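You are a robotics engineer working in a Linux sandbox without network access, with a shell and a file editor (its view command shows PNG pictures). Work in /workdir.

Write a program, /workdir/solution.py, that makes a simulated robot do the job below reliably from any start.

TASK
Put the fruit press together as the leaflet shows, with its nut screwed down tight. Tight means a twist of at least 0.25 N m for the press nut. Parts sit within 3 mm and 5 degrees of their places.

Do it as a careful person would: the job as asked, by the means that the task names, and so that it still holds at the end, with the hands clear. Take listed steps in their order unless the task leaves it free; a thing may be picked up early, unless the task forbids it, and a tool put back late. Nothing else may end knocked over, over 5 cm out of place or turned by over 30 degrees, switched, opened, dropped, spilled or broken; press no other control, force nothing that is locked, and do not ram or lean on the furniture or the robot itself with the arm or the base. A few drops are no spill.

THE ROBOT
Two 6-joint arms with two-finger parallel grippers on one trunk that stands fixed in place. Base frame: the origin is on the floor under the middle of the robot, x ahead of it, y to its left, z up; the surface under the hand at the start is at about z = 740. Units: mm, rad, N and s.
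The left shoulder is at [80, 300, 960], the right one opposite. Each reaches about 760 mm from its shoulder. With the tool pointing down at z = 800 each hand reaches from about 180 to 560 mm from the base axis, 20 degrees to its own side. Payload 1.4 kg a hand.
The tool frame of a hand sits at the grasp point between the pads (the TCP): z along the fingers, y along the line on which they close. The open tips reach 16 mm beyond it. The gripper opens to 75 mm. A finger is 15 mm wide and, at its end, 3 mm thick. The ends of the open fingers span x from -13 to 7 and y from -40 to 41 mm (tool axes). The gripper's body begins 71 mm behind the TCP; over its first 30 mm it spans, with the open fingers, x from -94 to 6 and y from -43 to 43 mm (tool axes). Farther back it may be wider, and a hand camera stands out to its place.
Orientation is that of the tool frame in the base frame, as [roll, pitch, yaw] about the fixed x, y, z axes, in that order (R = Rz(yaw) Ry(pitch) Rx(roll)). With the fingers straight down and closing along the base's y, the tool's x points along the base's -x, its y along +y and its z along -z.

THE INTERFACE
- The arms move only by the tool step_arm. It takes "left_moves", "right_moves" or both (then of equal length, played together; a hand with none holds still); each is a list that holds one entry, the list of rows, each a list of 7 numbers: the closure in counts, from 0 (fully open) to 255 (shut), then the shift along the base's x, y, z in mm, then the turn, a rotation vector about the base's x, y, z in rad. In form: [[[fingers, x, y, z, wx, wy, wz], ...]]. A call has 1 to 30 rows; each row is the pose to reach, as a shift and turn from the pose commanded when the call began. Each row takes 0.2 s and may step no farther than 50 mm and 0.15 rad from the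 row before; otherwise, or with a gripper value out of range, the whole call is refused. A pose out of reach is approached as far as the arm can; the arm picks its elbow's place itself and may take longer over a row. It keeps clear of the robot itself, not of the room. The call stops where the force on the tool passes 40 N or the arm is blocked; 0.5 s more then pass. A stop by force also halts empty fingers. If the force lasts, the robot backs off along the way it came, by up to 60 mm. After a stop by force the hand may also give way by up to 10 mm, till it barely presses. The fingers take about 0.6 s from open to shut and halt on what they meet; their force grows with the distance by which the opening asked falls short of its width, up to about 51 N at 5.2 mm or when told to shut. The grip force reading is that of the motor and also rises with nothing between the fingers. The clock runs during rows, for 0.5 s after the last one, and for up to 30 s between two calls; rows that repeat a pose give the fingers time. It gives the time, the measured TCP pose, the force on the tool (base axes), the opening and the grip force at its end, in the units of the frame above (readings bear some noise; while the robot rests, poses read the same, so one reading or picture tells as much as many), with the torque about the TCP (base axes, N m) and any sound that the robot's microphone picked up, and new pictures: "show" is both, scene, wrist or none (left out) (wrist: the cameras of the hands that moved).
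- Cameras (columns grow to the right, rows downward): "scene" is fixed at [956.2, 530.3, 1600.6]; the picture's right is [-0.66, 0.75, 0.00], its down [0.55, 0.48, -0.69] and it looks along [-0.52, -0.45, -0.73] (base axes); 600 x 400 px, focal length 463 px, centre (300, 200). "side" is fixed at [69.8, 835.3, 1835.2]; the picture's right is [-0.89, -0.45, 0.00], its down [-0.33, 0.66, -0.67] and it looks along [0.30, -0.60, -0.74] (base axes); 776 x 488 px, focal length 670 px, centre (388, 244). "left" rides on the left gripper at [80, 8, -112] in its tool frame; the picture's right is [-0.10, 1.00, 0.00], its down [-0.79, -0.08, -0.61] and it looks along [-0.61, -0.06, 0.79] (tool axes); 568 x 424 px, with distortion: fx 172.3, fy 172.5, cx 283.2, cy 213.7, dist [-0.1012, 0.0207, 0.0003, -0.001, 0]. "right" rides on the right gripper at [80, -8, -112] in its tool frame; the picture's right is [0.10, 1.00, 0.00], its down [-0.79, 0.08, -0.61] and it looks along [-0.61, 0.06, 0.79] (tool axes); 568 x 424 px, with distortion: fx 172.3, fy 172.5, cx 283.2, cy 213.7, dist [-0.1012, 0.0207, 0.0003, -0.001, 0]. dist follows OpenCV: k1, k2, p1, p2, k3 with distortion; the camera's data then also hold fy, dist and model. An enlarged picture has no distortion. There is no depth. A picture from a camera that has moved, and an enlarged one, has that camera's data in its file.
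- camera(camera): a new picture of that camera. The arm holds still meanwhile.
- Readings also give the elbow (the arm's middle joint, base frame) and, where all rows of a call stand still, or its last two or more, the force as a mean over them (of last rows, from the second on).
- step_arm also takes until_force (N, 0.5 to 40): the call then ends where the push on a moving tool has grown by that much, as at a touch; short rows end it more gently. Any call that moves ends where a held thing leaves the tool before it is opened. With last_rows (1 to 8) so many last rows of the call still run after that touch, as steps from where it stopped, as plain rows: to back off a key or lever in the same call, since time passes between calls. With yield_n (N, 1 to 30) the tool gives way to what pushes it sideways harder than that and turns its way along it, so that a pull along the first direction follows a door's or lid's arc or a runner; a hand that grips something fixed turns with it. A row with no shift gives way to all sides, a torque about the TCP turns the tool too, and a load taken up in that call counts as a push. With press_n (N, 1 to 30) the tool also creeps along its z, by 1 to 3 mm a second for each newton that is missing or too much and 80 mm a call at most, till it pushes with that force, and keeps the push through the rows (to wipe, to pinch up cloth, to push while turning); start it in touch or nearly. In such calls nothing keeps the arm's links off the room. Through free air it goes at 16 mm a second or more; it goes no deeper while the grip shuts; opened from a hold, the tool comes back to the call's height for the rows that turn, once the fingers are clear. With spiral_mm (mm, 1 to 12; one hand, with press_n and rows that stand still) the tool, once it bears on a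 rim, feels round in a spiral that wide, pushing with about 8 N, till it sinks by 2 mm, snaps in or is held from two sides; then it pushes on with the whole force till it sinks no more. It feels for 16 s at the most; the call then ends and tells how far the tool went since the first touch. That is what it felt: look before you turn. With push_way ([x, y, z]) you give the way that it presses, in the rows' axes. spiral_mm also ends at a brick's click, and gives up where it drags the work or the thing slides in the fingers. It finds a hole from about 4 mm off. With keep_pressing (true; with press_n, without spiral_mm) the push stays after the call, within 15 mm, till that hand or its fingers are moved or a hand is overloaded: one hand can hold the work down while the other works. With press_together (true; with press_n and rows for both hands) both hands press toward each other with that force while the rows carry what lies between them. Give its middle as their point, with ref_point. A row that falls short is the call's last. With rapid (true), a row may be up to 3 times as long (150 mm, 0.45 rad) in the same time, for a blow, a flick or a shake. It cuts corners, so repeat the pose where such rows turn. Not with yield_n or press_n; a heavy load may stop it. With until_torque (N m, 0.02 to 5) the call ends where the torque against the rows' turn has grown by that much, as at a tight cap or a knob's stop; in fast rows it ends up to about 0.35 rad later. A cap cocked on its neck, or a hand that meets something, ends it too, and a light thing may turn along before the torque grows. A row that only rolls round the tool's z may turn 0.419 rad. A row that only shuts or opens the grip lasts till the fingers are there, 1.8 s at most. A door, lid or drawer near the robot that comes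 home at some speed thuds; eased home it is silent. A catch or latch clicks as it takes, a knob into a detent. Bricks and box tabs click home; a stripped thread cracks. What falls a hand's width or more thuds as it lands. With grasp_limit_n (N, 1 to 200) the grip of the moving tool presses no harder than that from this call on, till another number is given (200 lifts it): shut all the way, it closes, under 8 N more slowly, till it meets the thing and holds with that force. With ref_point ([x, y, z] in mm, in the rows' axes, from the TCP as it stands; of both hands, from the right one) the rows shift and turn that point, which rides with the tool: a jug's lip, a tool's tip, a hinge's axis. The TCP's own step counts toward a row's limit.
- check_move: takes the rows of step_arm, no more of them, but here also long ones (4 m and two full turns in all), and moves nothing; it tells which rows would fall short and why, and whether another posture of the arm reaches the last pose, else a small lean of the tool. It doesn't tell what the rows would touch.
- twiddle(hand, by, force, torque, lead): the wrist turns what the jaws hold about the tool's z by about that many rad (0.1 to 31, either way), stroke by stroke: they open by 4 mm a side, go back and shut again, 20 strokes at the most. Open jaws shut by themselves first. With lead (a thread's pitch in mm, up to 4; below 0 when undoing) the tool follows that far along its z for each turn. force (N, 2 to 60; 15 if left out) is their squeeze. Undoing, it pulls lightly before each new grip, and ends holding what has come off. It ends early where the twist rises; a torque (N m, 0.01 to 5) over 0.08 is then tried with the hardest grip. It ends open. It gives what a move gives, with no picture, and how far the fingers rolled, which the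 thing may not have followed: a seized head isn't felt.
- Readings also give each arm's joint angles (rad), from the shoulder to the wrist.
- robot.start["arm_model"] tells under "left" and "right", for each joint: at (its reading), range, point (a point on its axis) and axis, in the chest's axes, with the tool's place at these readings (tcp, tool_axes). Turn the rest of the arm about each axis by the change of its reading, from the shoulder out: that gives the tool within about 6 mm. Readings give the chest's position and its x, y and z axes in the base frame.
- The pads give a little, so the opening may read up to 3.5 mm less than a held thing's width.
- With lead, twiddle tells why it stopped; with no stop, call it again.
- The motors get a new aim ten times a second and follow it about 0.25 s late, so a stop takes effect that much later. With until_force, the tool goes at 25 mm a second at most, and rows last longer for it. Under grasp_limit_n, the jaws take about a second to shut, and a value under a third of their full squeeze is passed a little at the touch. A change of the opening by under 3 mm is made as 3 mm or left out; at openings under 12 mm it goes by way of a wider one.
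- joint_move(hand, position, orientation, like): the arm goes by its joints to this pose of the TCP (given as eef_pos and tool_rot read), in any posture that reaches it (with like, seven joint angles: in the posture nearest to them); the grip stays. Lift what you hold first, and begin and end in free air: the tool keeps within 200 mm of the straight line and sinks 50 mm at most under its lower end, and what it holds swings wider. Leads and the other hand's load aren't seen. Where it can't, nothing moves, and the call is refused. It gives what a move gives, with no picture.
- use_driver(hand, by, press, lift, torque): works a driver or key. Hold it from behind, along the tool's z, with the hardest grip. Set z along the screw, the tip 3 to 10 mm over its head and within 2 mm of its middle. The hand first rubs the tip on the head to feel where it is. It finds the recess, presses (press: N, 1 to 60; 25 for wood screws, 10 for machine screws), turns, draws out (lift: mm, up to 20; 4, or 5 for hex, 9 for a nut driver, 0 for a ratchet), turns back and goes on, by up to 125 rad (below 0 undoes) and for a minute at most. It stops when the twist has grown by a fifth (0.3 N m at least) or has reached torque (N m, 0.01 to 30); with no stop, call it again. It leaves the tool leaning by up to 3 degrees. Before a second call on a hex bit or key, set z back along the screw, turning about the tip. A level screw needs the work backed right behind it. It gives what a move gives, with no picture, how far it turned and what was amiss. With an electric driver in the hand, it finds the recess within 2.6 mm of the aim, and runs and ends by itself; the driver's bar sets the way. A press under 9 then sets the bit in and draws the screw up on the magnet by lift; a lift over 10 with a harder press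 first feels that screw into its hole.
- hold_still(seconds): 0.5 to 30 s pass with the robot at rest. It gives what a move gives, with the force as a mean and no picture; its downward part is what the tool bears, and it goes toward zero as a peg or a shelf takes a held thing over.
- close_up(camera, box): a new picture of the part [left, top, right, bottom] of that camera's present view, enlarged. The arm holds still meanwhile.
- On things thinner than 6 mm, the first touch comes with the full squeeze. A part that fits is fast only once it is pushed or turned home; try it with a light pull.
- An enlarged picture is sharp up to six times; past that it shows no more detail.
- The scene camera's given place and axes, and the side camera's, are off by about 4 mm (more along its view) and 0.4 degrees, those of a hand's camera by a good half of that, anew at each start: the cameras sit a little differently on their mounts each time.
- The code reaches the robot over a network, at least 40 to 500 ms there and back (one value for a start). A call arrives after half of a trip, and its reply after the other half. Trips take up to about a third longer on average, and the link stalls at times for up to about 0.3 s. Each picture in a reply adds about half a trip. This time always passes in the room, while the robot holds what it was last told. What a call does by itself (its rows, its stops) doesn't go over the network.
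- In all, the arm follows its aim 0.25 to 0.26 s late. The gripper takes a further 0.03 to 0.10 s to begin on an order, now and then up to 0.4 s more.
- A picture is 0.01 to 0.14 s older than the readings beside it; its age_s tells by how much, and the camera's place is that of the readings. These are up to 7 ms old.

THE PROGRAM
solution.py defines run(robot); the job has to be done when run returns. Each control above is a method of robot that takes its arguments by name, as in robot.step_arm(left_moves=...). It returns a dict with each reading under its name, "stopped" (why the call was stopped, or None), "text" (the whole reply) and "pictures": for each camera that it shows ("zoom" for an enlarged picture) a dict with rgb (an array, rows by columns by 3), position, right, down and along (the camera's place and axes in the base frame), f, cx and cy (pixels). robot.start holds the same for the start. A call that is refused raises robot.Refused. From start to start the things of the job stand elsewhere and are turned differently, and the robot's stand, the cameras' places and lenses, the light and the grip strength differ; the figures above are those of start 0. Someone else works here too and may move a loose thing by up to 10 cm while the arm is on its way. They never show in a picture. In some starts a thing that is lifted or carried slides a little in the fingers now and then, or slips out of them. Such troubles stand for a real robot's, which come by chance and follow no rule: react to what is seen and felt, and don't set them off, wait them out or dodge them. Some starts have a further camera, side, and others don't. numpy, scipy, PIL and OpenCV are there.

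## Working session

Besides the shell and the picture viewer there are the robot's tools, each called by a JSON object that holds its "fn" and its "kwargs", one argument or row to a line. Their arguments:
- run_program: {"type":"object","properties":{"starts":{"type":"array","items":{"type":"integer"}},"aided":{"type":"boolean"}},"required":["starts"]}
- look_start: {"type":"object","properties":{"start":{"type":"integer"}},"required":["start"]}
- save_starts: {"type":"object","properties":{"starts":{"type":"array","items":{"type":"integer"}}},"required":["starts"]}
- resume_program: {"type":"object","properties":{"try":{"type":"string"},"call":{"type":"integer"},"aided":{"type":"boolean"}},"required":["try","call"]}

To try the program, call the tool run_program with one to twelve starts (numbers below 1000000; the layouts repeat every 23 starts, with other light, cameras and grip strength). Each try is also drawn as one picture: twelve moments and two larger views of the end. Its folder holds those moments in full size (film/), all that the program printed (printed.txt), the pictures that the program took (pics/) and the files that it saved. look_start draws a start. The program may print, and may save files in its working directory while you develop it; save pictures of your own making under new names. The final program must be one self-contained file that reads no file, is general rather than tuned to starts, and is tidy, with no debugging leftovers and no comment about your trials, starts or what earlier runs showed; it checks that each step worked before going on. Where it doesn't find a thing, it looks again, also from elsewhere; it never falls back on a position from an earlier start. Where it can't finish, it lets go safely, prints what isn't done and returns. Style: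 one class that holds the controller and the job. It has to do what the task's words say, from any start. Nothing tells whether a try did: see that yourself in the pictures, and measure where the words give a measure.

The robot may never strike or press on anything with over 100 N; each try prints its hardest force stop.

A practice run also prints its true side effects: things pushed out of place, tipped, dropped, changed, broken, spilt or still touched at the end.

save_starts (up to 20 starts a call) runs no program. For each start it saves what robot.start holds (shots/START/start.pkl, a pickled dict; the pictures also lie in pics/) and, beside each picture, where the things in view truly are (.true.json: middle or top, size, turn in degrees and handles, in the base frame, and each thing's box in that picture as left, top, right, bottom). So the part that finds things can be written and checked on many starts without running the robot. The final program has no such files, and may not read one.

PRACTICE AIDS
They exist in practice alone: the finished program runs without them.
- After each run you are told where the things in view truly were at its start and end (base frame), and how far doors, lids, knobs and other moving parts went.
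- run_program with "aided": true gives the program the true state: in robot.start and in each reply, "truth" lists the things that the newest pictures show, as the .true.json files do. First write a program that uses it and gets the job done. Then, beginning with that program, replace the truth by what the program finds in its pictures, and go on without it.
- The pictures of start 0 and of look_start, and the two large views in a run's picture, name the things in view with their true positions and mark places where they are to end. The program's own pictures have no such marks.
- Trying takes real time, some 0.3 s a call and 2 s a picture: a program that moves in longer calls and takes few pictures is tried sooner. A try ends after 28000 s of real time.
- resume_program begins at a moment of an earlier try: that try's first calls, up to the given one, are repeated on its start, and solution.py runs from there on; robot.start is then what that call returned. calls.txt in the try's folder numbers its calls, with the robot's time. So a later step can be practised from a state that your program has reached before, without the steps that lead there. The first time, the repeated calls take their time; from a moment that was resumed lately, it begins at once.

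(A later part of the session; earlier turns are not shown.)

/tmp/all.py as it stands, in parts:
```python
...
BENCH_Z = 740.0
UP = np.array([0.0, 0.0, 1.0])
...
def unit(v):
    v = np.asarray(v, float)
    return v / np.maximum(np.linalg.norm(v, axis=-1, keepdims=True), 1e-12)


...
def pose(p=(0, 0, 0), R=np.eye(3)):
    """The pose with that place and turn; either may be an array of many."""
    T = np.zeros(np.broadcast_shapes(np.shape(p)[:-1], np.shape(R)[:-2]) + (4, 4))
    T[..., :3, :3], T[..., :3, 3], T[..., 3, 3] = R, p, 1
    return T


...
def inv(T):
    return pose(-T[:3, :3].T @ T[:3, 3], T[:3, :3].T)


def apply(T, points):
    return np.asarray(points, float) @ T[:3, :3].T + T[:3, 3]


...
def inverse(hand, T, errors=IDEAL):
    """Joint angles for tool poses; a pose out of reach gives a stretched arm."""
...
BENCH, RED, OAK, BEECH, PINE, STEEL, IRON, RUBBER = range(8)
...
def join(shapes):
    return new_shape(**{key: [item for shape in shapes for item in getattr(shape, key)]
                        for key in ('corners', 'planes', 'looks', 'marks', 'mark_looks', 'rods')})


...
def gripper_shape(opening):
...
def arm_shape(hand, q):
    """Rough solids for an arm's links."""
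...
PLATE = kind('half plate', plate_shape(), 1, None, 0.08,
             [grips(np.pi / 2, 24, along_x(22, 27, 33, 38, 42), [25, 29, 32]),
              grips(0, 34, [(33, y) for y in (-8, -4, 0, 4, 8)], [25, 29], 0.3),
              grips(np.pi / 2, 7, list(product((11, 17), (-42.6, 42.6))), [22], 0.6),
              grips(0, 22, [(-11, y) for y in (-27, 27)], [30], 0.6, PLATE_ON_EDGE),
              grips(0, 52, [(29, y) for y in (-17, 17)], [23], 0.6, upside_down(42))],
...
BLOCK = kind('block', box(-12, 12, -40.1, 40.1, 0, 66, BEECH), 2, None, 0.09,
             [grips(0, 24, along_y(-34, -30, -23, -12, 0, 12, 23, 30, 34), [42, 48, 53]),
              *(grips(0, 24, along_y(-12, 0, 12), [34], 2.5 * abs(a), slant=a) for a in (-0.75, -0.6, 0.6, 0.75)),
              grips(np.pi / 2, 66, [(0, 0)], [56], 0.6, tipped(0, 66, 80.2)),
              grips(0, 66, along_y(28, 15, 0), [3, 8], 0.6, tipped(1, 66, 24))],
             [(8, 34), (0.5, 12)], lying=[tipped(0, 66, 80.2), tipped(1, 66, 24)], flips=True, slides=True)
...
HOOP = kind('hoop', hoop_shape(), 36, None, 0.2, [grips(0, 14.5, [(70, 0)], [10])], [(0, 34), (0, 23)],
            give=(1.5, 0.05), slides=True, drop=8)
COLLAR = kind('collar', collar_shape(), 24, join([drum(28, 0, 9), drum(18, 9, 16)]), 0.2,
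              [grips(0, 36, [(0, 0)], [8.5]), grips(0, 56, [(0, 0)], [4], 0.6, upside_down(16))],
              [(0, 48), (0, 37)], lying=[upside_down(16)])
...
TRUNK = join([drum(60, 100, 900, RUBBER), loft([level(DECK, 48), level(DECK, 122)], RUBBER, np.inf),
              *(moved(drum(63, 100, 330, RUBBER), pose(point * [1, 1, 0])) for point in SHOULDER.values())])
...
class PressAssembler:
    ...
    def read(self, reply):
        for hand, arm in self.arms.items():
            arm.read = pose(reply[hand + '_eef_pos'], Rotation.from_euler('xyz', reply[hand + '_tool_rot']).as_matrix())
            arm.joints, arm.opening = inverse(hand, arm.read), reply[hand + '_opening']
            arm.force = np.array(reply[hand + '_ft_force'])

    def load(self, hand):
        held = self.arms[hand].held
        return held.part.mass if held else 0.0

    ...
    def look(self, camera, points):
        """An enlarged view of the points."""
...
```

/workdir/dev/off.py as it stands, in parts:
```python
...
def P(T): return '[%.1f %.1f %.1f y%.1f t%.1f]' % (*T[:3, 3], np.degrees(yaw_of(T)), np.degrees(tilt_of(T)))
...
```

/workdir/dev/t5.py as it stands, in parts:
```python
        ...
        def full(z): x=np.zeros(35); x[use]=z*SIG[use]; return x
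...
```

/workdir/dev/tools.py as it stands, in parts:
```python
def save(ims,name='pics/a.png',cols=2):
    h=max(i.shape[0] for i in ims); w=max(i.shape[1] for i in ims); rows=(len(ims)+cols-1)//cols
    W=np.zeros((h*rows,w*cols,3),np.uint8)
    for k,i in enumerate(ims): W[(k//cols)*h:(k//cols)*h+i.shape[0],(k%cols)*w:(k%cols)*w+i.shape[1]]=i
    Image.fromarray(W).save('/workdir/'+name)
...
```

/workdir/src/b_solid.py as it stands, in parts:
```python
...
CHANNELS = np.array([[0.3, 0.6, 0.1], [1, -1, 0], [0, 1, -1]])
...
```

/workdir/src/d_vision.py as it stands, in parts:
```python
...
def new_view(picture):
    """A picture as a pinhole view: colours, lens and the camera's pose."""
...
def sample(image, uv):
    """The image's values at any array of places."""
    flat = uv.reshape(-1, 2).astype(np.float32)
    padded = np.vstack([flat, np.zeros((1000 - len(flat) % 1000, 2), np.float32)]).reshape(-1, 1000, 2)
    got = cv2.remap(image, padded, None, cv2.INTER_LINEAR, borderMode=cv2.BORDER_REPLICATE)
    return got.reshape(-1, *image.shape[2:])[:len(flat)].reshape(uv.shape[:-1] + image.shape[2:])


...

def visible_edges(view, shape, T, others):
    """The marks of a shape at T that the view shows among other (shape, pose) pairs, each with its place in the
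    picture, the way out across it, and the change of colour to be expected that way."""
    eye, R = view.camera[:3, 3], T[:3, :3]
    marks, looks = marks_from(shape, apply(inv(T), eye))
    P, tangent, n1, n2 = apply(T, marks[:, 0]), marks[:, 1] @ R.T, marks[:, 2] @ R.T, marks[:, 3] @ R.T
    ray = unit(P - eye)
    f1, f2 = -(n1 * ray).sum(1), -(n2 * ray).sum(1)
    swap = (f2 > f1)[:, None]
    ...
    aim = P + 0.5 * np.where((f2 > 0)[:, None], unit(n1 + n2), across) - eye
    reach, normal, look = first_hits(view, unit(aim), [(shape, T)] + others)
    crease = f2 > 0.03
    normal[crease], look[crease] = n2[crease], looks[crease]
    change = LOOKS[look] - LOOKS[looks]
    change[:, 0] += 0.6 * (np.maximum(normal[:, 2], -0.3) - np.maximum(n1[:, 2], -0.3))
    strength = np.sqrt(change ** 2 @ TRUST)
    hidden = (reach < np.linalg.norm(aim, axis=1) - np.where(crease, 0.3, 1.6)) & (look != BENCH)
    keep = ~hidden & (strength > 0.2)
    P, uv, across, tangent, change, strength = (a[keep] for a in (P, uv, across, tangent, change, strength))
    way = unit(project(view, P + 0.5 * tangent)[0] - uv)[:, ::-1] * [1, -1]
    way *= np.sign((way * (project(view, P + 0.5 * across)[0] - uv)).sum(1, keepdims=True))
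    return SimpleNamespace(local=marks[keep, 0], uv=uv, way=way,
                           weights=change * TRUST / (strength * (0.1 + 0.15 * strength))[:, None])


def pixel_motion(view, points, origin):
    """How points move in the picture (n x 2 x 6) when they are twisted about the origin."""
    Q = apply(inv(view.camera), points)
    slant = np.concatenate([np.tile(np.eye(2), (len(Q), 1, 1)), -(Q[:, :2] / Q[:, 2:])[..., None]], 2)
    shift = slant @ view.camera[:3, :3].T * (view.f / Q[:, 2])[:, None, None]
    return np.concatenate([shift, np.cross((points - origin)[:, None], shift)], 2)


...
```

```bash
cd /workdir && for r in 040_start97 028_start34 030_start74 026_start4 040_start122; do echo == $r; awk '/=== STEP 14/,/=== STEP 15/' runs/$r/log.txt | grep -E "STAVE|STEP|->|TROUBLE|choose" | cut -c1-200 | head -24; done
```

```text
== 040_start97
 575.8   973  === STEP 14 after call 335
 575.8   973   choose (stave[662.1 145.7 748.1 y138.3 t0.1]) ([-63.9 -20.8 45.0 y-162.0 t0.0])
 575.8   973    -> {stave left merit 3.19 w33/47 lean 70 pad [-4.  0. 90.] [662.1 145.7 748.1 y-41.7 t0.1] -> [-63.9 -20.8 45.0 y18.0 t0.0]}
 575.8   973   take {stave left merit 3.19 w33/47 lean 70 pad [-4.  0. 90.] [662.1 145.7 748.1 y-41.7 t0.1] -> [-63.9 -20.8 45.0 y18.0 t0.0]}
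 583.0   980    fit STAVE (v85) sup 0.77 n 77 [0.0 -0.0 -0.0 | -0.0 0.0 0.0] [662.8 145.7 747.8 y-41.7 t0.3] TRUE-EST [ 3.31 -0.96  0.24] yaw -42.0 tilt 0
 591.6   988   put {stave left merit 3.19 w33/47 lean 70 pad [-4.  0. 90.] [662.1 145.7 748.1 y-41.7 t0.1] -> [-63.9 -20.8 45.0 y18.0 t0.0]}
 600.8  1003     fit STAVE (v86 v87) sup 0.37 n 107 [-0.0 -0.3 -0.3 | -0.1 -0.1 0.0] [403.5 308.2 818.0 y63.0 t0.7] TRUE-EST [ 3.99 -1.52 -0.03] yaw 63.0 tilt 1
 600.8  1003     fit STAVE (v86 v87) sup 0.36 n 97 [8.7 14.0 1.8 | 6.1 -3.8 0.2] [412.3 322.5 820.1 y63.2 t6.7] TRUE-EST [ -1.48 -10.38  -1.75] yaw 63.0 tilt 1
 600.8  1003     fit STAVE (v86 v87) sup 0.35 n 121 [6.6 8.1 -12.8 | -0.8 -0.7 0.2] [410.2 316.5 805.5 y63.2 t1.0] TRUE-EST [ -2.15 -10.43  12.51] yaw 63.0 tilt 1
 607.4  1010     -> True
 611.4  1017    fit STAVE (v88 v89) sup 0.42 n 71 [5.6 -1.7 0.4 | -0.2 1.7 0.3] [410.1 307.9 785.4 y63.4 t1.7] TRUE-EST [-3.53 -0.05 -0.34] yaw 63.0 tilt 0
 621.4  1033    fit STAVE (v90 v91 v92) sup 0.63 n 212 [-0.0 0.0 0.1 | -0.1 -0.2 -0.0] [404.3 309.0 785.6 y63.4 t0.7] TRUE-EST [ 3.15 -1.17 -0.62] yaw 63.0 tilt 0
 621.4  1033  === STEP 15 after call 361
== 028_start34
 588.2  1237  === STEP 14 after call 367
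 588.2  1237   choose (stave[666.1 102.0 748.2 y137.7 t0.3]) ([-63.9 -20.8 45.0 y-162.0 t0.0])
 588.2  1237    -> {stave left merit 2.74 w33/47 lean 65 pad [-4.  0. 82.] [666.1 102.0 748.2 y-42.3 t0.3] -> [-63.9 -20.8 45.0 y18.0 t0.0]}
 588.2  1237   take {stave left merit 2.74 w33/47 lean 65 pad [-4.  0. 82.] [666.1 102.0 748.2 y-42.3 t0.3] -> [-63.9 -20.8 45.0 y18.0 t0.0]}
 595.3  1242    fit STAVE (v90) sup 0.77 n 77 [0.1 -0.0 0.1 | 0.0 0.0 0.0] [664.5 103.4 747.2 y-42.2 t0.4] TRUE-EST [ 5.32 -0.71  0.82] yaw -44.0 tilt 0
 601.8  1251   put {stave left merit 2.74 w33/47 lean 65 pad [-4.  0. 82.] [666.1 102.0 748.2 y-42.3 t0.3] -> [-63.9 -20.8 45.0 y18.0 t0.0]}
 610.3  1268     fit STAVE (v91 v92) sup 0.34 n 104 [-0.5 0.0 0.2 | 0.0 0.1 -0.1] [404.5 308.5 822.1 y63.1 t0.4] TRUE-EST [4.23 0.7  0.88] yaw 62.0 tilt 1
 610.3  1268     fit STAVE (v91 v92) sup 0.41 n 122 [-2.8 -4.5 1.8 | -3.9 2.1 0.0] [402.2 304.0 823.8 y63.2 t4.3] TRUE-EST [ 4.81  1.82 -0.61] yaw 62.0 tilt 1
 610.3  1269     fit STAVE (v91 v92) sup 0.39 n 112 [-1.7 -2.7 -0.5 | -0.4 0.0 0.1] [403.3 305.8 821.5 y63.3 t0.3] TRUE-EST [5.5  3.07 1.54] yaw 62.0 tilt 1
 623.6  1284     -> True
 627.1  1290    fit STAVE (v93 v94) sup 0.38 n 80 [5.1 -0.1 0.5 | 0.1 0.9 0.5] [408.8 308.2 785.5 y63.7 t0.9] TRUE-EST [-1.66 -0.18 -0.53] yaw 62.0 tilt 0
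 635.8  1306    fit STAVE (v95 v96 v97) sup 0.63 n 199 [0.1 -0.2 0.0 | -0.1 0.1 -0.0] [403.3 307.5 785.8 y62.0 t0.5] TRUE-EST [ 4.29  0.15 -0.78] yaw 62.0 tilt 0
 635.8  1306  === STEP 15 after call 394
== 030_start74
1294.2  1852  === STEP 14 after call 674
1294.2  1852   choose (hoop[375.0 683.6 740.0 y1.2 t0.0]) ([0.0 0.0 126.0 y0.0 t0.0])
1294.2  1852    -> {hoop left merit 4.01 w14/28 lean 15 pad [70.  0. 19.] [375.0 683.6 740.0 y111.2 t0.0] -> [0.0 0.0 126.0 y0.0 t0.0]}
1294.2  1852   take {hoop left merit 4.01 w14/28 lean 15 pad [70.  0. 19.] [375.0 683.6 740.0 y111.2 t0.0] -> [0.0 0.0 126.0 y0.0 t0.0]}
1314.3  1866   put {hoop left merit 4.01 w14/28 lean 15 pad [70.  0. 19.] [375.0 683.6 740.0 y111.2 t0.0] -> [0.0 0.0 126.0 y0.0 t0.0]}
1318.6  1870     TROUBLE the hoop slipped out of the fingers
1331.7  1883    fit STAVE (v172 v173 v174) sup 0.72 n 194 [0.2 0.6 0.0 | 0.2 -0.4 -0.9] [468.1 429.1 785.5 y62.5 t0.5] TRUE-EST [ 1.14 -0.75 -0.52] yaw -117.0 tilt 0
1331.7  1883    fit STAVE (v172 v173 v174) sup 0.82 n 196 [0.8 0.8 -0.3 | 0.1 -0.4 0.5] [498.0 398.7 785.4 y28.0 t0.4] TRUE-EST [ 0.35 -0.81 -0.43] yaw 27.0 tilt 0
1331.7  1884    fit STAVE (v172 v173 v174) sup 0.72 n 163 [0.0 1.0 0.1 | 0.3 0.0 -0.5] [370.8 379.2 785.7 y171.1 t0.1] TRUE-EST [ 1.08 -1.15 -0.71] yaw -9.0 tilt 0
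1331.7  1884    fit STAVE (v172 v173 v174) sup 0.59 n 209 [0.0 0.1 0.0 | -0.1 -0.1 -0.7] [447.1 301.8 785.6 y98.0 t0.0] TRUE-EST [ 1.87 -0.74 -0.62] yaw -81.0 tilt 0
1331.7  1885    fit STAVE (v172 v173 v174) sup 0.73 n 190 [0.3 -0.2 -0.0 | -0.3 -0.2 -0.0] [485.2 320.5 785.4 y135.0 t0.2] TRUE-EST [ 0.88 -0.56 -0.42] yaw 135.0 tilt 180
1331.7  1885    fit STAVE (v172 v173 v174) sup 0.64 n 207 [0.1 -0.7 0.2 | -0.4 0.0 -0.3] [406.4 308.2 785.6 y63.2 t0.4] TRUE-EST [ 1.33 -0.38 -0.55] yaw 63.0 tilt 0
1331.7  1886    fit STAVE (v172 v173 v174) sup 0.69 n 218 [0.0 -0.3 0.0 | -0.1 -0.1 -0.1] [377.3 337.7 785.5 y27.2 t0.3] TRUE-EST [ 1.46 -0.62 -0.54] yaw -153.0 tilt 0
1331.7  1886    fit STAVE (v172 v173 v174) sup 0.75 n 207 [0.3 0.3 0.0 | 0.0 -0.2 -0.1] [503.9 358.0 785.4 y170.9 t0.3] TRUE-EST [ 0.38 -0.04 -0.37] yaw -9.0 tilt 0
1331.7  1887    fit STAVE (v172 v173 v174) sup 0.67 n 208 [0.4 0.6 0.5 | 0.4 -0.4 1.3] [426.9 434.7 786.0 y99.7 t0.3] TRUE-EST [ 1.24 -0.5  -0.98] yaw -81.0 tilt 0
1331.7  1888    fit STAVE (v172 v173 v174) sup 0.69 n 173 [-0.6 1.3 0.2 | 0.5 0.2 0.8] [388.9 416.4 785.9 y135.5 t0.4] TRUE-EST [ 1.89 -1.15 -0.94] yaw -44.0 tilt 0
1346.7  1907   choose (hoop[378.0 627.7 741.6 y6.1 t0.7]) ([0.0 0.0 126.0 y0.0 t0.0])
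1346.7  1907    -> {hoop left merit 3.97 w14/28 lean 30 pad [70.  0. 20.] [378.0 627.7 741.6 y56.1 t0.7] -> [0.0 0.0 126.0 y0.0 t0.0]}
1346.7  1907   take {hoop left merit 3.97 w14/28 lean 30 pad [70.  0. 20.] [378.0 627.7 741.6 y56.1 t0.7] -> [0.0 0.0 126.0 y0.0 t0.0]}
1362.8  1919   put {hoop left merit 3.97 w14/28 lean 30 pad [70.  0. 20.] [378.0 627.7 741.6 y56.1 t0.7] -> [0.0 0.0 126.0 y0.0 t0.0]}
1373.6  1933     -> True
1389.8  1960  CHAOS move collar [289.9 318.9 740.0 y0.0 t0.0] -> [230.4 301.8 740.0 y-16.3 t0.0]
1389.8  1960  === STEP 15 after call 728
== 026_start4
 640.0  1252  === STEP 14 after call 380
 640.0  1252   choose (stave[521.9 319.9 751.1 y91.4 t0.3]) ([-63.9 -20.8 45.0 y-162.0 t0.0])
 640.0  1253    -> {stave left merit 4.08 w10/24 lean 30 pad [ 0.  0. 86.] [521.9 319.9 751.1 y91.4 t0.3] -> [-63.9 -20.8 45.0 y18.0 t0.0]}
 640.0  1253   take {stave left merit 4.08 w10/24 lean 30 pad [ 0.  0. 86.] [521.9 319.9 751.1 y91.4 t0.3] -> [-63.9 -20.8 45.0 y18.0 t0.0]}
 646.6  1262    fit STAVE (v85) sup 0.63 n 101 [-0.1 -0.0 0.0 | 0.0 0.1 -0.1] [521.8 321.2 750.8 y91.1 t0.6] TRUE-EST [-6.62 -1.71 -2.84] yaw -89.0 tilt 0
 655.5  1274   put {stave left merit 4.08 w10/24 lean 30 pad [ 0.  0. 86.] [521.9 319.9 751.1 y91.4 t0.3] -> [-63.9 -20.8 45.0 y18.0 t0.0]}
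 661.4  1292     fit STAVE (v86 v87) sup 0.47 n 100 [-0.3 -0.7 -1.0 | -0.2 0.3 -0.2] [462.2 -72.3 817.8 y17.5 t0.2] TRUE-EST [-4.19  0.05 -0.8 ] yaw -162.0 tilt 0
 661.4  1292     fit STAVE (v86 v87) sup 0.56 n 101 [1.5 -6.6 -1.9 | -1.5 -0.2 0.6] [464.0 -78.1 817.0 y18.3 t1.7] TRUE-EST [-5.57  4.74  0.07] yaw -162.0 tilt 0
 661.4  1292     fit STAVE (v86 v87) sup 0.52 n 106 [1.7 -7.0 -2.0 | -1.7 -0.3 0.5] [464.1 -78.6 816.9 y18.2 t1.9] TRUE-EST [-5.64  5.02  0.16] yaw -162.0 tilt 0
 679.8  1329     -> True
 683.6  1339    fit STAVE (v88 v89) sup 0.63 n 138 [1.3 -4.5 -0.1 | 0.8 0.6 2.1] [462.4 -75.7 784.9 y19.8 t1.0] TRUE-EST [-6.98  5.41  0.11] yaw -162.0 tilt 0
 683.6  1339   choose (stave[462.4 -75.7 784.9 y19.8 t1.0]) ([-63.9 -20.8 45.0 y-162.0 t0.0])
 683.6  1340    -> {stave left merit 3.98 w10/24 lean 30 pad [ 0. -3. 90.] [462.4 -75.7 784.9 y-160.2 t1.0] -> [-63.9 -20.8 45.0 y-162.0 t0.0]}
 683.6  1340   take {stave left merit 3.98 w10/24 lean 30 pad [ 0. -3. 90.] [462.4 -75.7 784.9 y-160.2 t1.0] -> [-63.9 -20.8 45.0 y-162.0 t0.0]}
 687.1  1347    fit STAVE (v90 v91) sup 0.64 n 140 [0.0 -1.1 1.2 | -0.3 -0.2 -0.3] [462.3 -76.7 786.1 y-160.5 t0.7] TRUE-EST [-6.71  6.14 -1.12] yaw -162.0 tilt 0
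 698.7  1363   put {stave left merit 3.98 w10/24 lean 30 pad [ 0. -3. 90.] [462.4 -75.7 784.9 y-160.2 t1.0] -> [-63.9 -20.8 45.0 y-162.0 t0.0]}
 700.4  1371     fit STAVE (v92 v93) sup 0.61 n 96 [-0.5 -0.7 -0.0 | -0.1 0.2 0.7] [460.7 -72.8 822.0 y-161.7 t0.1] TRUE-EST [-6.67  6.83 -1.01] yaw -162.0 tilt 1
 700.4  1371     fit STAVE (v92 v93) sup 0.61 n 100 [-0.7 -0.5 0.1 | 0.4 0.3 0.5] [460.6 -72.5 822.2 y-161.9 t0.6] TRUE-EST [-6.65  7.07 -1.15] yaw -162.0 tilt 1
 700.4  1371     fit STAVE (v92 v93) sup 0.56 n 101 [1.1 -6.8 0.8 | -5.2 -1.3 0.7] [462.3 -78.8 822.9 y-161.7 t5.3] TRUE-EST [-6.94  8.42 -1.65] yaw -162.0 tilt 1
 736.0  1442     -> True
 740.0  1451    fit STAVE (v94 v95) sup 0.63 n 133 [-0.1 -0.2 -0.4 | 1.0 0.6 0.8] [460.9 -71.3 784.6 y-161.5 t1.2] TRUE-EST [-5.49  1.2   0.41] yaw -162.0 tilt 0
 740.0  1451  === STEP 15 after call 441
== 040_start122
 601.5   949  === STEP 14 after call 368
 601.5   949   choose (stave[535.9 223.0 747.6 y85.6 t0.4]) ([-63.9 -20.8 45.0 y-162.0 t0.0])
 601.5   950    -> {stave left merit 4.04 w10/24 lean 35 pad [ 0. -3. 87.] [535.9 223.0 747.6 y85.6 t0.4] -> [-63.9 -20.8 45.0 y18.0 t0.0]}
 601.5   950   take {stave left merit 4.04 w10/24 lean 35 pad [ 0. -3. 87.] [535.9 223.0 747.6 y85.6 t0.4] -> [-63.9 -20.8 45.0 y18.0 t0.0]}
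 605.6   954    fit STAVE (v89) sup 0.65 n 106 [-0.1 -0.0 -0.0 | -0.0 0.0 -0.2] [537.7 222.1 747.6 y85.7 t0.2] TRUE-EST [0.25 0.09 0.44] yaw -94.0 tilt 0
 611.7   959   put {stave left merit 4.04 w10/24 lean 35 pad [ 0. -3. 87.] [535.9 223.0 747.6 y85.6 t0.4] -> [-63.9 -20.8 45.0 y18.0 t0.0]}
 617.5   970     fit STAVE (v90 v91) sup 0.52 n 108 [-0.2 -0.9 -0.4 | -0.2 0.3 -0.1] [508.0 -72.9 820.4 y18.0 t0.1] TRUE-EST [-0.95  0.9  -0.45] yaw -162.0 tilt 0
 617.5   971     fit STAVE (v90 v91) sup 0.66 n 105 [1.3 -5.7 -1.0 | -1.4 -0.2 0.1] [509.5 -77.7 819.8 y18.2 t1.3] TRUE-EST [-2.01  4.65  0.22] yaw -162.0 tilt 0
 617.5   971     fit STAVE (v90 v91) sup 0.65 n 112 [0.8 -4.6 -0.5 | 1.1 0.7 0.4] [509.0 -76.6 820.3 y18.4 t1.3] TRUE-EST [-2.32  5.69 -0.24] yaw -162.0 tilt 0
 652.5  1019     -> True
 656.0  1024    fit STAVE (v92 v93) sup 0.65 n 136 [1.3 -4.6 0.3 | 0.8 0.5 1.5] [508.1 -76.3 785.3 y19.6 t1.0] TRUE-EST [-2.6   6.97 -0.25] yaw -162.0 tilt 0
 656.0  1024   choose (stave[508.1 -76.3 785.3 y19.6 t1.0]) ([-63.9 -20.8 45.0 y-162.0 t0.0])
 656.0  1025    -> {stave left merit 4.00 w10/24 lean 40 pad [ 0.  3. 87.] [508.1 -76.3 785.3 y-160.4 t1.0] -> [-63.9 -20.8 45.0 y-162.0 t0.0]}
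 656.0  1025   take {stave left merit 4.00 w10/24 lean 40 pad [ 0.  3. 87.] [508.1 -76.3 785.3 y-160.4 t1.0] -> [-63.9 -20.8 45.0 y-162.0 t0.0]}
 658.7  1029    fit STAVE (v94 v95) sup 0.63 n 128 [0.4 -0.7 -0.4 | -0.5 -0.2 -0.1] [508.5 -76.9 784.9 y-160.5 t0.5] TRUE-EST [-2.87  7.22  0.09] yaw -162.0 tilt 0
 665.9  1035   put {stave left merit 4.00 w10/24 lean 40 pad [ 0.  3. 87.] [508.1 -76.3 785.3 y-160.4 t1.0] -> [-63.9 -20.8 45.0 y-162.0 t0.0]}
 667.3  1040     fit STAVE (v96 v97) sup 0.49 n 94 [-0.8 0.1 -0.0 | 0.0 0.3 0.2] [505.5 -71.2 820.0 y-161.7 t0.3] TRUE-EST [-1.72  6.36 -0.99] yaw -162.0 tilt 0
 667.3  1040     fit STAVE (v96 v97) sup 0.60 n 99 [1.6 -8.7 0.6 | -2.5 -0.4 0.9] [507.9 -80.0 820.6 y-161.1 t2.3] TRUE-EST [-3.51 13.   -1.59] yaw -162.0 tilt 0
 667.3  1041     fit STAVE (v96 v97) sup 0.61 n 99 [1.7 -9.7 1.3 | -3.5 -0.6 0.9] [508.1 -81.0 821.3 y-161.0 t3.4] TRUE-EST [-3.51 13.08 -2.26] yaw -162.0 tilt 0
 706.7  1091     -> False
 707.7  1096     fit STAVE (v98 v99) sup 0.51 n 96 [-0.7 -0.5 0.3 | -0.1 0.3 0.3] [502.8 -68.3 813.9 y-163.0 t1.7] TRUE-EST [-2.4   7.73 -0.87] yaw -163.0 tilt 2
 707.7  1096     fit STAVE (v98 v99) sup 0.57 n 103 [-2.4 6.9 -0.5 | 3.9 1.2 0.2] [501.1 -61.0 813.1 y-163.2 t5.8] TRUE-EST [-1.57  3.78  0.13] yaw -163.0 tilt 2
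 707.7  1096     fit STAVE (v98 v99) sup 0.58 n 102 [-2.4 6.9 -0.5 | 3.9 1.2 0.2] [501.1 -60.9 813.1 y-163.2 t5.8] TRUE-EST [-1.55  3.76  0.13] yaw -163.0 tilt 2
 718.5  1111     -> True
```

```bash
cd /workdir && cat > dev/sb.py <<'EOF'
exec(open('/workdir/dev/off.py').read())
def sb_view(r,cam):
    _,n,name,pic,_,arms=r; pic=dict(pic); pic['rgb']=cv2.imdecode(pic['rgb'],1); v=new_view(pic); v.name=name; v.camera=cam; v.number=n; v.raw=pic['rgb']
    v.screens.append((TRUNK,pose(BENCH_Z*UP)))
    for h,(o,T) in arms.items():
        v.screens.append((gripper_shape(round(o)),T))
        if h!=name: v.screens.append((arm_shape(h,inverse(h,T)),np.eye(4)))
    return v
def sb_items(pick,files=None):
    for f in files or sorted(glob.glob('/workdir/bench/sb_*.pkl')):
        mine,V=pickle.load(open(f,'rb')); last=None
        for m in mine:
            if pick(m):
                key=tuple(n for n,_ in m['views'])
                if key!=last: views=[sb_view(V[n],c) for n,c in m['views']]
                last=key
                yield m,views,globals()[m['name']].shape,[(globals()[n].shape,T) for n,T in m['others']]
EOF
cat > dev/sb1.py <<'EOF'
exec(open('/workdir/dev/sb.py').read())
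import inspect
src=open('/workdir/src/d_vision.py').read()
a=src.index('def visible_edges'); b=src.index('def pixel_motion')
s=src[a:b].replace('def visible_edges','def ve2').replace('keep = ~hidden & (strength > 0.2)','keep = ~hidden\n    extra=dict(crease=crease[keep],look=look[keep],own=looks[keep],nz=normal[keep,2],n1z=n1[keep,2],hit=(eye+unit(aim)*reach[:,None])[keep],P=P[keep],change=change[keep])').replace('SimpleNamespace(local=','SimpleNamespace(**extra,local=')
exec(s)
rows=[]
for m,views,shape,others in sb_items(lambda m:m['ctx']=='leave' and m['name']=='STAVE'):
    T=m['prior'].copy(); T[:3,3]+=m['true']-apply(T,m['cl'])
    if np.linalg.norm(apply(m['pose'],m['cl'])-m['true'])<1: T=m['pose']
    base=others[0][1]
    for v in views:
        with np.errstate(all='ignore'): e=ve2(v,shape,T,others)
        if not len(e.uv): continue
        L=np.log(v.rgb+12)@CHANNELS.T.astype(np.float32)
        d=sample(L,e.uv+3*e.way)-sample(L,e.uv-3*e.way)
        h=apply(inv(base),e.hit); p=apply(inv(base),e.P)
        rows.append(np.column_stack([np.full(len(d),v.name=='scene'),e.crease,e.look,e.own,e.nz,e.n1z,np.hypot(*h[:,:2].T),h[:,2],p[:,2],np.linalg.norm(h-p,axis=1),e.change[:,0],d[:,0],np.full(len(d),sum(s is shape for s,S in others if S[2,3]>770))]))
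R=np.vstack(rows); np.save('/tmp/edges.npy',R); print(R.shape)
EOF
time python dev/sb1.py; sed -n 1,12p src/b_solid.py
```

```text
(65846, 13)


# ------------------------------------------------------------------------------------------------------ shapes

# How each material's upper face looks against the bench: log brightness, log red/green, log green/blue.
BENCH, RED, OAK, BEECH, PINE, STEEL, IRON, RUBBER = range(8)
LOOKS = np.array([[0, 0, 0], [-0.45, 1.3, 0.1], [0.1, 0.42, 0.33], [0.35, 0.38, 0.5], [0.4, 0.2, 0.5],
                  [0.6, 0, 0.05], [-0.6, 0, 0], [-0.6, 0, 0]])
CHANNELS = np.array([[0.3, 0.6, 0.1], [1, -1, 0], [0, 1, -1]])
TRUST = np.array([1.0, 4.0, 3.0])


real	0m11.060s
user	0m10.386s
sys	0m0.431s
```

```bash
cd /workdir && cat > /tmp/a.py <<'EOF'
import numpy as np
np.set_printoptions(precision=2,suppress=True,linewidth=200)
R=np.load('/tmp/edges.npy')
scene,crease,look,own,nz,n1z,r,hz,pz,gap,pred,d,n=R.T
def st(name,m):
    if m.sum()>40: print('%-52s n %5d pred %.2f meas q10/50/90'%(name,m.sum(),pred[m].mean()),np.percentile(d[m],[10,50,90]))
for sc in (1,0):
  print('scene' if sc else 'hand')
  for top,nm in((n1z>.5,'top'),(abs(n1z)<.5,'side')):
    b=(scene==sc)&top
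    st(nm+' crease vert',b&(crease>0)&(abs(nz)<.5)); st(nm+' crease up',b&(crease>0)&(nz>.5))
    for lk,ln in enumerate('BENCH RED OAK BEECH PINE STEEL IRON RUBBER'.split()):
      for up,un in((nz>.5,'up'),(abs(nz)<.5,'vert')):
        for ins,inn in((r<66,'in'),(r>=66,'out')):
          for nn,nnn in((n<5,'few'),(n>=5,'many')):
            st(' '.join([nm,ln,un,inn,nnn]),b&(crease==0)&(look==lk)&up&ins&nn)
EOF
python /tmp/a.py
```

```text
scene
top crease vert                                      n  3331 pred -0.40 meas q10/50/90 [-0.57 -0.23  0.09]
top crease up                                        n  4799 pred -0.02 meas q10/50/90 [-0.72 -0.09  0.33]
top BENCH up out few                                 n   530 pred 0.04 meas q10/50/90 [-0.34  0.    0.36]
top BENCH up out many                                n   757 pred 0.04 meas q10/50/90 [-0.6  -0.14  0.28]
top RED up out many                                  n    74 pred -0.35 meas q10/50/90 [-0.82 -0.28  0.26]
top RED vert out few                                 n    76 pred -0.90 meas q10/50/90 [-1.36 -1.05 -0.59]
top RED vert out many                                n    77 pred -0.89 meas q10/50/90 [-1.75 -1.26 -0.65]
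top OAK up in few                                    n    49 pred 0.17 meas q10/50/90 [-1.08 -0.41  0.32]
top OAK up in many                                   n    71 pred 0.20 meas q10/50/90 [-1.35 -1.02 -0.48]
top OAK vert in few                                  n    69 pred -0.41 meas q10/50/90 [-0.92 -0.5  -0.22]
top OAK vert in many                                 n   115 pred -0.40 meas q10/50/90 [-1.61 -1.11 -0.49]
top OAK vert out many                                n    58 pred -0.45 meas q10/50/90 [-0.73 -0.4  -0.12]
top BEECH vert in few                                n   369 pred -0.21 meas q10/50/90 [-1.07 -0.66 -0.13]
top BEECH vert in many                               n   282 pred -0.20 meas q10/50/90 [-1.14 -0.72 -0.12]
top STEEL vert out many                              n    88 pred 0.05 meas q10/50/90 [-1.08 -0.64  0.11]
side crease vert                                     n  6833 pred -0.00 meas q10/50/90 [-0.64 -0.14  0.52]
side BENCH up out few                                n   945 pred 0.50 meas q10/50/90 [-0.23  0.07  0.61]
side BENCH up out many                               n  1138 pred 0.50 meas q10/50/90 [-0.19  0.34  1.  ]
side RED up in few                                   n   189 pred 0.05 meas q10/50/90 [-1.15 -0.25  0.23]
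side RED up in many                                  n   105 pred 0.05 meas q10/50/90 [-1.46 -0.67  0.23]
side RED up out few                                  n  1242 pred 0.05 meas q10/50/90 [-0.85 -0.27  0.39]
side RED up out many                                 n  1254 pred 0.05 meas q10/50/90 [-0.78 -0.27  0.6 ]
side RED vert in few                                 n   236 pred -0.55 meas q10/50/90 [-1.33 -0.83  0.43]
side RED vert in many                                n   107 pred -0.55 meas q10/50/90 [-1.45 -0.66  0.41]
side RED vert out few                                n  1209 pred -0.51 meas q10/50/90 [-1.32 -0.76 -0.1 ]
side RED vert out many                               n  1066 pred -0.51 meas q10/50/90 [-1.44 -0.73  0.01]
side OAK up in few                                   n   625 pred 0.58 meas q10/50/90 [-1.01 -0.12  0.43]
side OAK up in many                                  n   584 pred 0.59 meas q10/50/90 [-0.89 -0.47  0.23]
side OAK vert in few                                 n   647 pred -0.00 meas q10/50/90 [-1.32 -0.75 -0.03]
side OAK vert in many                                n   615 pred -0.00 meas q10/50/90 [-1.26 -0.9  -0.19]
side OAK vert out few                                n   421 pred -0.00 meas q10/50/90 [-0.71 -0.44 -0.14]
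side OAK vert out many                               n   898 pred 0.00 meas q10/50/90 [-0.73 -0.44  0.34]
side BEECH vert in few                               n  1074 pred 0.25 meas q10/50/90 [-1.   -0.63  0.04]
side BEECH vert in many                              n   553 pred 0.25 meas q10/50/90 [-1.37 -0.36  0.33]
side PINE vert out many                              n    80 pred 0.30 meas q10/50/90 [-0.38 -0.05  0.27]
side STEEL vert out many                             n    91 pred 0.50 meas q10/50/90 [-0.9  -0.08  0.61]
hand
top crease vert                                      n  1749 pred -0.40 meas q10/50/90 [-0.51 -0.21  0.45]
top crease up                                        n  6534 pred -0.14 meas q10/50/90 [-0.44 -0.09  0.24]
top BENCH up out few                                 n  1140 pred 0.07 meas q10/50/90 [-0.19  0.18  0.98]
top BENCH up out many                                n  1141 pred 0.08 meas q10/50/90 [-0.3  -0.02  0.57]
top RED up out few                                   n    55 pred -0.35 meas q10/50/90 [-0.67 -0.24  0.38]
top RED vert out few                                 n    79 pred -0.88 meas q10/50/90 [-1.63 -1.05 -0.5 ]
top OAK vert in few                                  n  1074 pred -0.40 meas q10/50/90 [-0.75 -0.34 -0.05]
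top OAK vert in many                                 n   860 pred -0.40 meas q10/50/90 [-1.02 -0.45 -0.11]
top OAK vert out few                                 n   457 pred -0.48 meas q10/50/90 [-0.9  -0.27  0.19]
top OAK vert out many                                n   766 pred -0.44 meas q10/50/90 [-0.63 -0.38 -0.13]
top BEECH vert in many                               n    52 pred -0.16 meas q10/50/90 [-1.08 -0.9  -0.65]
top PINE up out many                                 n   224 pred 0.48 meas q10/50/90 [0.37 0.59 0.76]
top PINE vert out many                               n   151 pred -0.11 meas q10/50/90 [-0.44 -0.18  0.44]
top STEEL vert out few                               n    45 pred 0.10 meas q10/50/90 [-0.31  0.06  0.41]
side crease vert                                     n  1941 pred 0.00 meas q10/50/90 [-0.99 -0.43  0.09]
side crease up                                       n   255 pred 0.40 meas q10/50/90 [-0.08  0.21  0.5 ]
side BENCH up out few                                n  1276 pred 0.50 meas q10/50/90 [-0.13  0.33  0.88]
side BENCH up out many                               n   724 pred 0.50 meas q10/50/90 [-0.23  0.17  0.88]
side RED up in few                                   n  1048 pred 0.05 meas q10/50/90 [-1.57 -1.   -0.08]
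side RED up in many                                  n   776 pred 0.05 meas q10/50/90 [-1.58 -1.07 -0.35]
side RED up out few                                  n  1682 pred 0.05 meas q10/50/90 [-1.19 -0.8  -0.03]
side RED up out many                                 n  2291 pred 0.05 meas q10/50/90 [-1.02 -0.34  0.57]
side RED vert in few                                 n   824 pred -0.55 meas q10/50/90 [-1.66 -1.02 -0.78]
side RED vert in many                                n   654 pred -0.55 meas q10/50/90 [-1.66 -1.02 -0.75]
side RED vert out few                                n  1318 pred -0.51 meas q10/50/90 [-1.34 -0.78 -0.24]
side RED vert out many                               n  1639 pred -0.51 meas q10/50/90 [-1.42 -0.87 -0.48]
side OAK up in many                                  n    75 pred 0.58 meas q10/50/90 [-1.14 -0.27  0.3 ]
side OAK vert in few                                 n  1536 pred -0.00 meas q10/50/90 [-1.4  -0.74 -0.4 ]
side OAK vert in many                                n  1576 pred -0.00 meas q10/50/90 [-1.53 -0.98 -0.43]
side OAK vert out few                                n  1033 pred 0.00 meas q10/50/90 [-1.17 -0.74  0.46]
side OAK vert out many                               n   842 pred 0.00 meas q10/50/90 [-0.97 -0.63 -0.18]
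side BEECH vert in many                              n   285 pred 0.25 meas q10/50/90 [-1.05 -0.5   0.01]
side PINE up out many                                n    97 pred 0.90 meas q10/50/90 [0.49 1.2  1.37]
side PINE vert out many                              n   116 pred 0.30 meas q10/50/90 [-0.02  0.35  0.83]
side STEEL vert out few                              n    52 pred 0.50 meas q10/50/90 [-0.37  0.09  0.49]
```

```bash
cd /workdir && sed -e "s/lambda m:m\['ctx'\]=='leave' and m\['name'\]=='STAVE'/lambda m:m['ctx']=='leave'/" -e "s/np.full(len(d),sum(s is shape for s,S in others if S\[2,3\]>770))/np.full(len(d),'STAVE PLATE BLOCK HOOP COLLAR'.split().index(m['name']))/" -e "s/T=m\['prior'\].copy(); /T=m['pose'].copy(); /" dev/sb1.py > dev/sb2.py && python dev/sb2.py && cat > /tmp/a.py <<'EOF'
import numpy as np
np.set_printoptions(precision=2,suppress=True,linewidth=200)
R=np.load('/tmp/edges.npy')
scene,crease,look,own,nz,n1z,r,hz,pz,gap,pred,d,n=R.T
for k,nm in enumerate('STAVE PLATE BLOCK HOOP COLLAR'.split()):
  print(nm)
  for lk,ln in enumerate('BENCH RED OAK BEECH PINE STEEL IRON RUBBER'.split()):
   for top,tn in((n1z>.5,'top'),(abs(n1z)<.5,'side')):
    for up,un in((nz>.5,'up'),(abs(nz)<.5,'vert')):
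      out=''
      for lo,hi in((0,5),(5,20),(20,45),(45,90),(90,999)):
        m=(n==k)&(crease==0)&(look==lk)&up&top&(gap>=lo)&(gap<hi)
        out+=' | %5d %5.2f %5.2f'%(m.sum(),pred[m].mean(),np.median(d[m])) if m.sum()>60 else ' |'+' '*18
      if out.strip(' |'): print('  %-5s%-6s%-5s'%(tn,ln,un),out)
EOF
python /tmp/a.py
```

```text
(126881, 13)
STAVE
  top  BENCH up     |                   |                   |                   |                   |  3463  0.06  0.01
  side BENCH up     |                   |                   |                   |                   |  4019  0.50  0.22
  top  RED   up     |                   |                   |                   |                   |   226 -0.35 -0.37
  top  RED   vert   |                   |                   |                   |                   |   278 -0.89 -1.15
  side RED   up     |   615  0.05 -0.26 |  2334  0.05 -0.29 |  2737  0.05 -0.84 |  2279  0.05 -0.68 |   682  0.05 -0.44
  side RED   vert   |   950 -0.55 -0.50 |  2685 -0.55 -0.84 |   422 -0.52 -0.96 |  2179 -0.50 -1.16 |   859 -0.47 -1.02
  top  OAK   up     |                   |                   |                   |   126  0.19 -0.77 |                  
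  top  OAK   vert   |                   |  1361 -0.45 -0.29 |  1433 -0.40 -0.39 |   455 -0.40 -0.87 |    85 -0.44 -0.36
  side OAK   up     |                   |   153  0.60 -0.23 |   623  0.59 -0.41 |   489  0.58 -0.19 |                  
  side OAK   vert   |                   |  2994  0.00 -0.62 |  2235 -0.00 -0.65 |  2212 -0.00 -0.82 |                  
  top  BEECH vert   |                   |                   |   334 -0.21 -0.66 |   353 -0.18 -0.78 |                  
  side BEECH vert   |                   |   181  0.25 -0.79 |  1163  0.25 -0.56 |   580  0.25 -0.48 |                  
  top  PINE  up     |                   |                   |                   |                   |   281  0.47  0.58
  top  PINE  vert   |                   |                   |                   |                   |   208 -0.12 -0.17
  side PINE  up     |                   |                   |                   |                   |   152  0.89  0.94
  side PINE  vert   |                   |                   |                   |                   |   210  0.29  0.18
  top  STEEL vert   |                   |                   |                   |                   |   166  0.06 -0.19
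  side STEEL vert   |                   |                   |                   |                   |   106  0.50 -0.01
PLATE
  top  BENCH up     |                   |                   |                   |                   |   151 -0.10  0.24
  side BENCH up     |                   |                   |                   |                   |    89  0.50  0.65
  top  RED   up     |   211 -0.55 -0.40 |   443 -0.53 -0.39 |   945 -0.54 -0.58 |   158 -0.54 -0.25 |                  
  top  RED   vert   |   304 -1.15 -0.74 |  1529 -1.15 -1.13 |   576 -1.12 -0.94 |   218 -1.01 -0.50 |                  
  side RED   up     |   501  0.05 -0.13 |                   |    84  0.05 -0.17 |                   |                  
  side RED   vert   |   193 -0.55 -0.75 |    65 -0.55 -0.28 |   148 -0.55 -0.77 |    73 -0.48 -0.06 |                  
  top  OAK   up     |                   |  1218  0.16 -0.02 |  1232  0.01 -0.07 |                   |                  
  top  OAK   vert   |                   |   553 -0.58 -0.42 |   185 -0.59 -0.62 |                   |    69 -0.58 -0.33
  side OAK   up     |  2997  0.60  0.34 |   642  0.60  0.20 |   182  0.60  0.12 |                   |                  
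  side OAK   vert   |                   |   190 -0.00 -0.38 |                   |                   |                  
BLOCK
  top  BENCH up     |                   |                   |                   |                   |  3601 -0.35  0.36
  side BENCH up     |                   |                   |                   |                   |   142  0.25  0.30
  top  RED   up     |                   |                   |                   |    89 -0.80 -0.55 |   315 -0.80 -0.38
  top  RED   vert   |                   |                   |                   |                   |   650 -1.33 -1.30
  side RED   up     |                   |                   |   103 -0.20 -0.63 |   293 -0.20 -0.73 |   153 -0.20 -0.70
  side RED   vert   |                   |                   |   225 -0.80 -1.03 |   510 -0.77 -1.15 |   319 -0.74 -1.21
  top  OAK   up     |                   |                   |                   |   210 -0.27 -0.57 |    75 -0.25 -0.53
  side OAK   up     |  1438  0.35 -0.09 |   640  0.34 -0.32 |   798  0.32 -0.65 |   555  0.31 -0.52 |                  
  side OAK   vert   |   190 -0.25 -0.53 |   340 -0.25 -0.78 |    85 -0.25 -0.71 |   271 -0.25 -1.02 |                  
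  top  BEECH vert   |                   |                   |    90 -0.60 -0.95 |    85 -0.60 -1.14 |                  
  top  STEEL vert   |                   |    91 -0.35 -0.17 |   122 -0.35 -0.62 |                   |                  
HOOP
  top  BENCH up     |                   |                   |                   |                   |  3019 -0.60 -0.46
  top  OAK   vert   |                   |    70 -1.10 -0.98 |   186 -1.10 -1.07 |   341 -1.10 -1.39 |   101 -1.10 -1.70
  side OAK   up     |  1496 -0.08 -0.26 |                   |                   |                   |                  
  side OAK   vert   |   199 -0.50 -0.35 |   421 -0.50 -0.77 |                   |                   |                  
  top  BEECH up     |                   |                   |   188 -0.25 -0.16 |                   |                  
  top  BEECH vert   |                   |                   |   478 -0.85 -1.19 |   306 -0.85 -1.30 |                  
  top  PINE  up     |                   |                   |                   |                   |   113 -0.20 -0.14
  top  PINE  vert   |                   |                   |                   |                   |    88 -0.80 -0.55
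  side STEEL vert   |                   |   219 -0.00 -0.95 |                   |                   |                  
COLLAR
  top  BENCH up     |                   |                   |                   |                   |    75  0.60  0.48
  top  OAK   vert   |                   |                   |   176  0.10 -0.48 |   833  0.10 -0.52 |                  
  side OAK   vert   |                   |                   |                   |   131  0.70 -0.03 |                  
  top  BEECH up     |                   |   574  0.95  0.67 |   345  0.95  0.65 |                   |                  
  side BEECH up     |   985  1.55  1.12 |   589  1.54  0.67 |    77  1.53  0.64 |                   |                  
  side BEECH vert   |                   |   163  0.95  0.06 |   394  0.95  0.05 |    87  0.94 -0.12 |                  
  top  STEEL vert   |   491  0.60  1.02 |                   |                   |                   |                  
  side STEEL vert   |                   |                   |   108  1.18  0.80 |                   |                  
  top  IRON  up     |                   |   851  0.00  0.02 |                   |                   |                  
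  top  IRON  vert   |                   |    63 -0.59  0.42 |                   |                   |                  
  side IRON  up     |   263  0.60  0.09 |   169  0.60 -0.01 |                   |                   |                  
```

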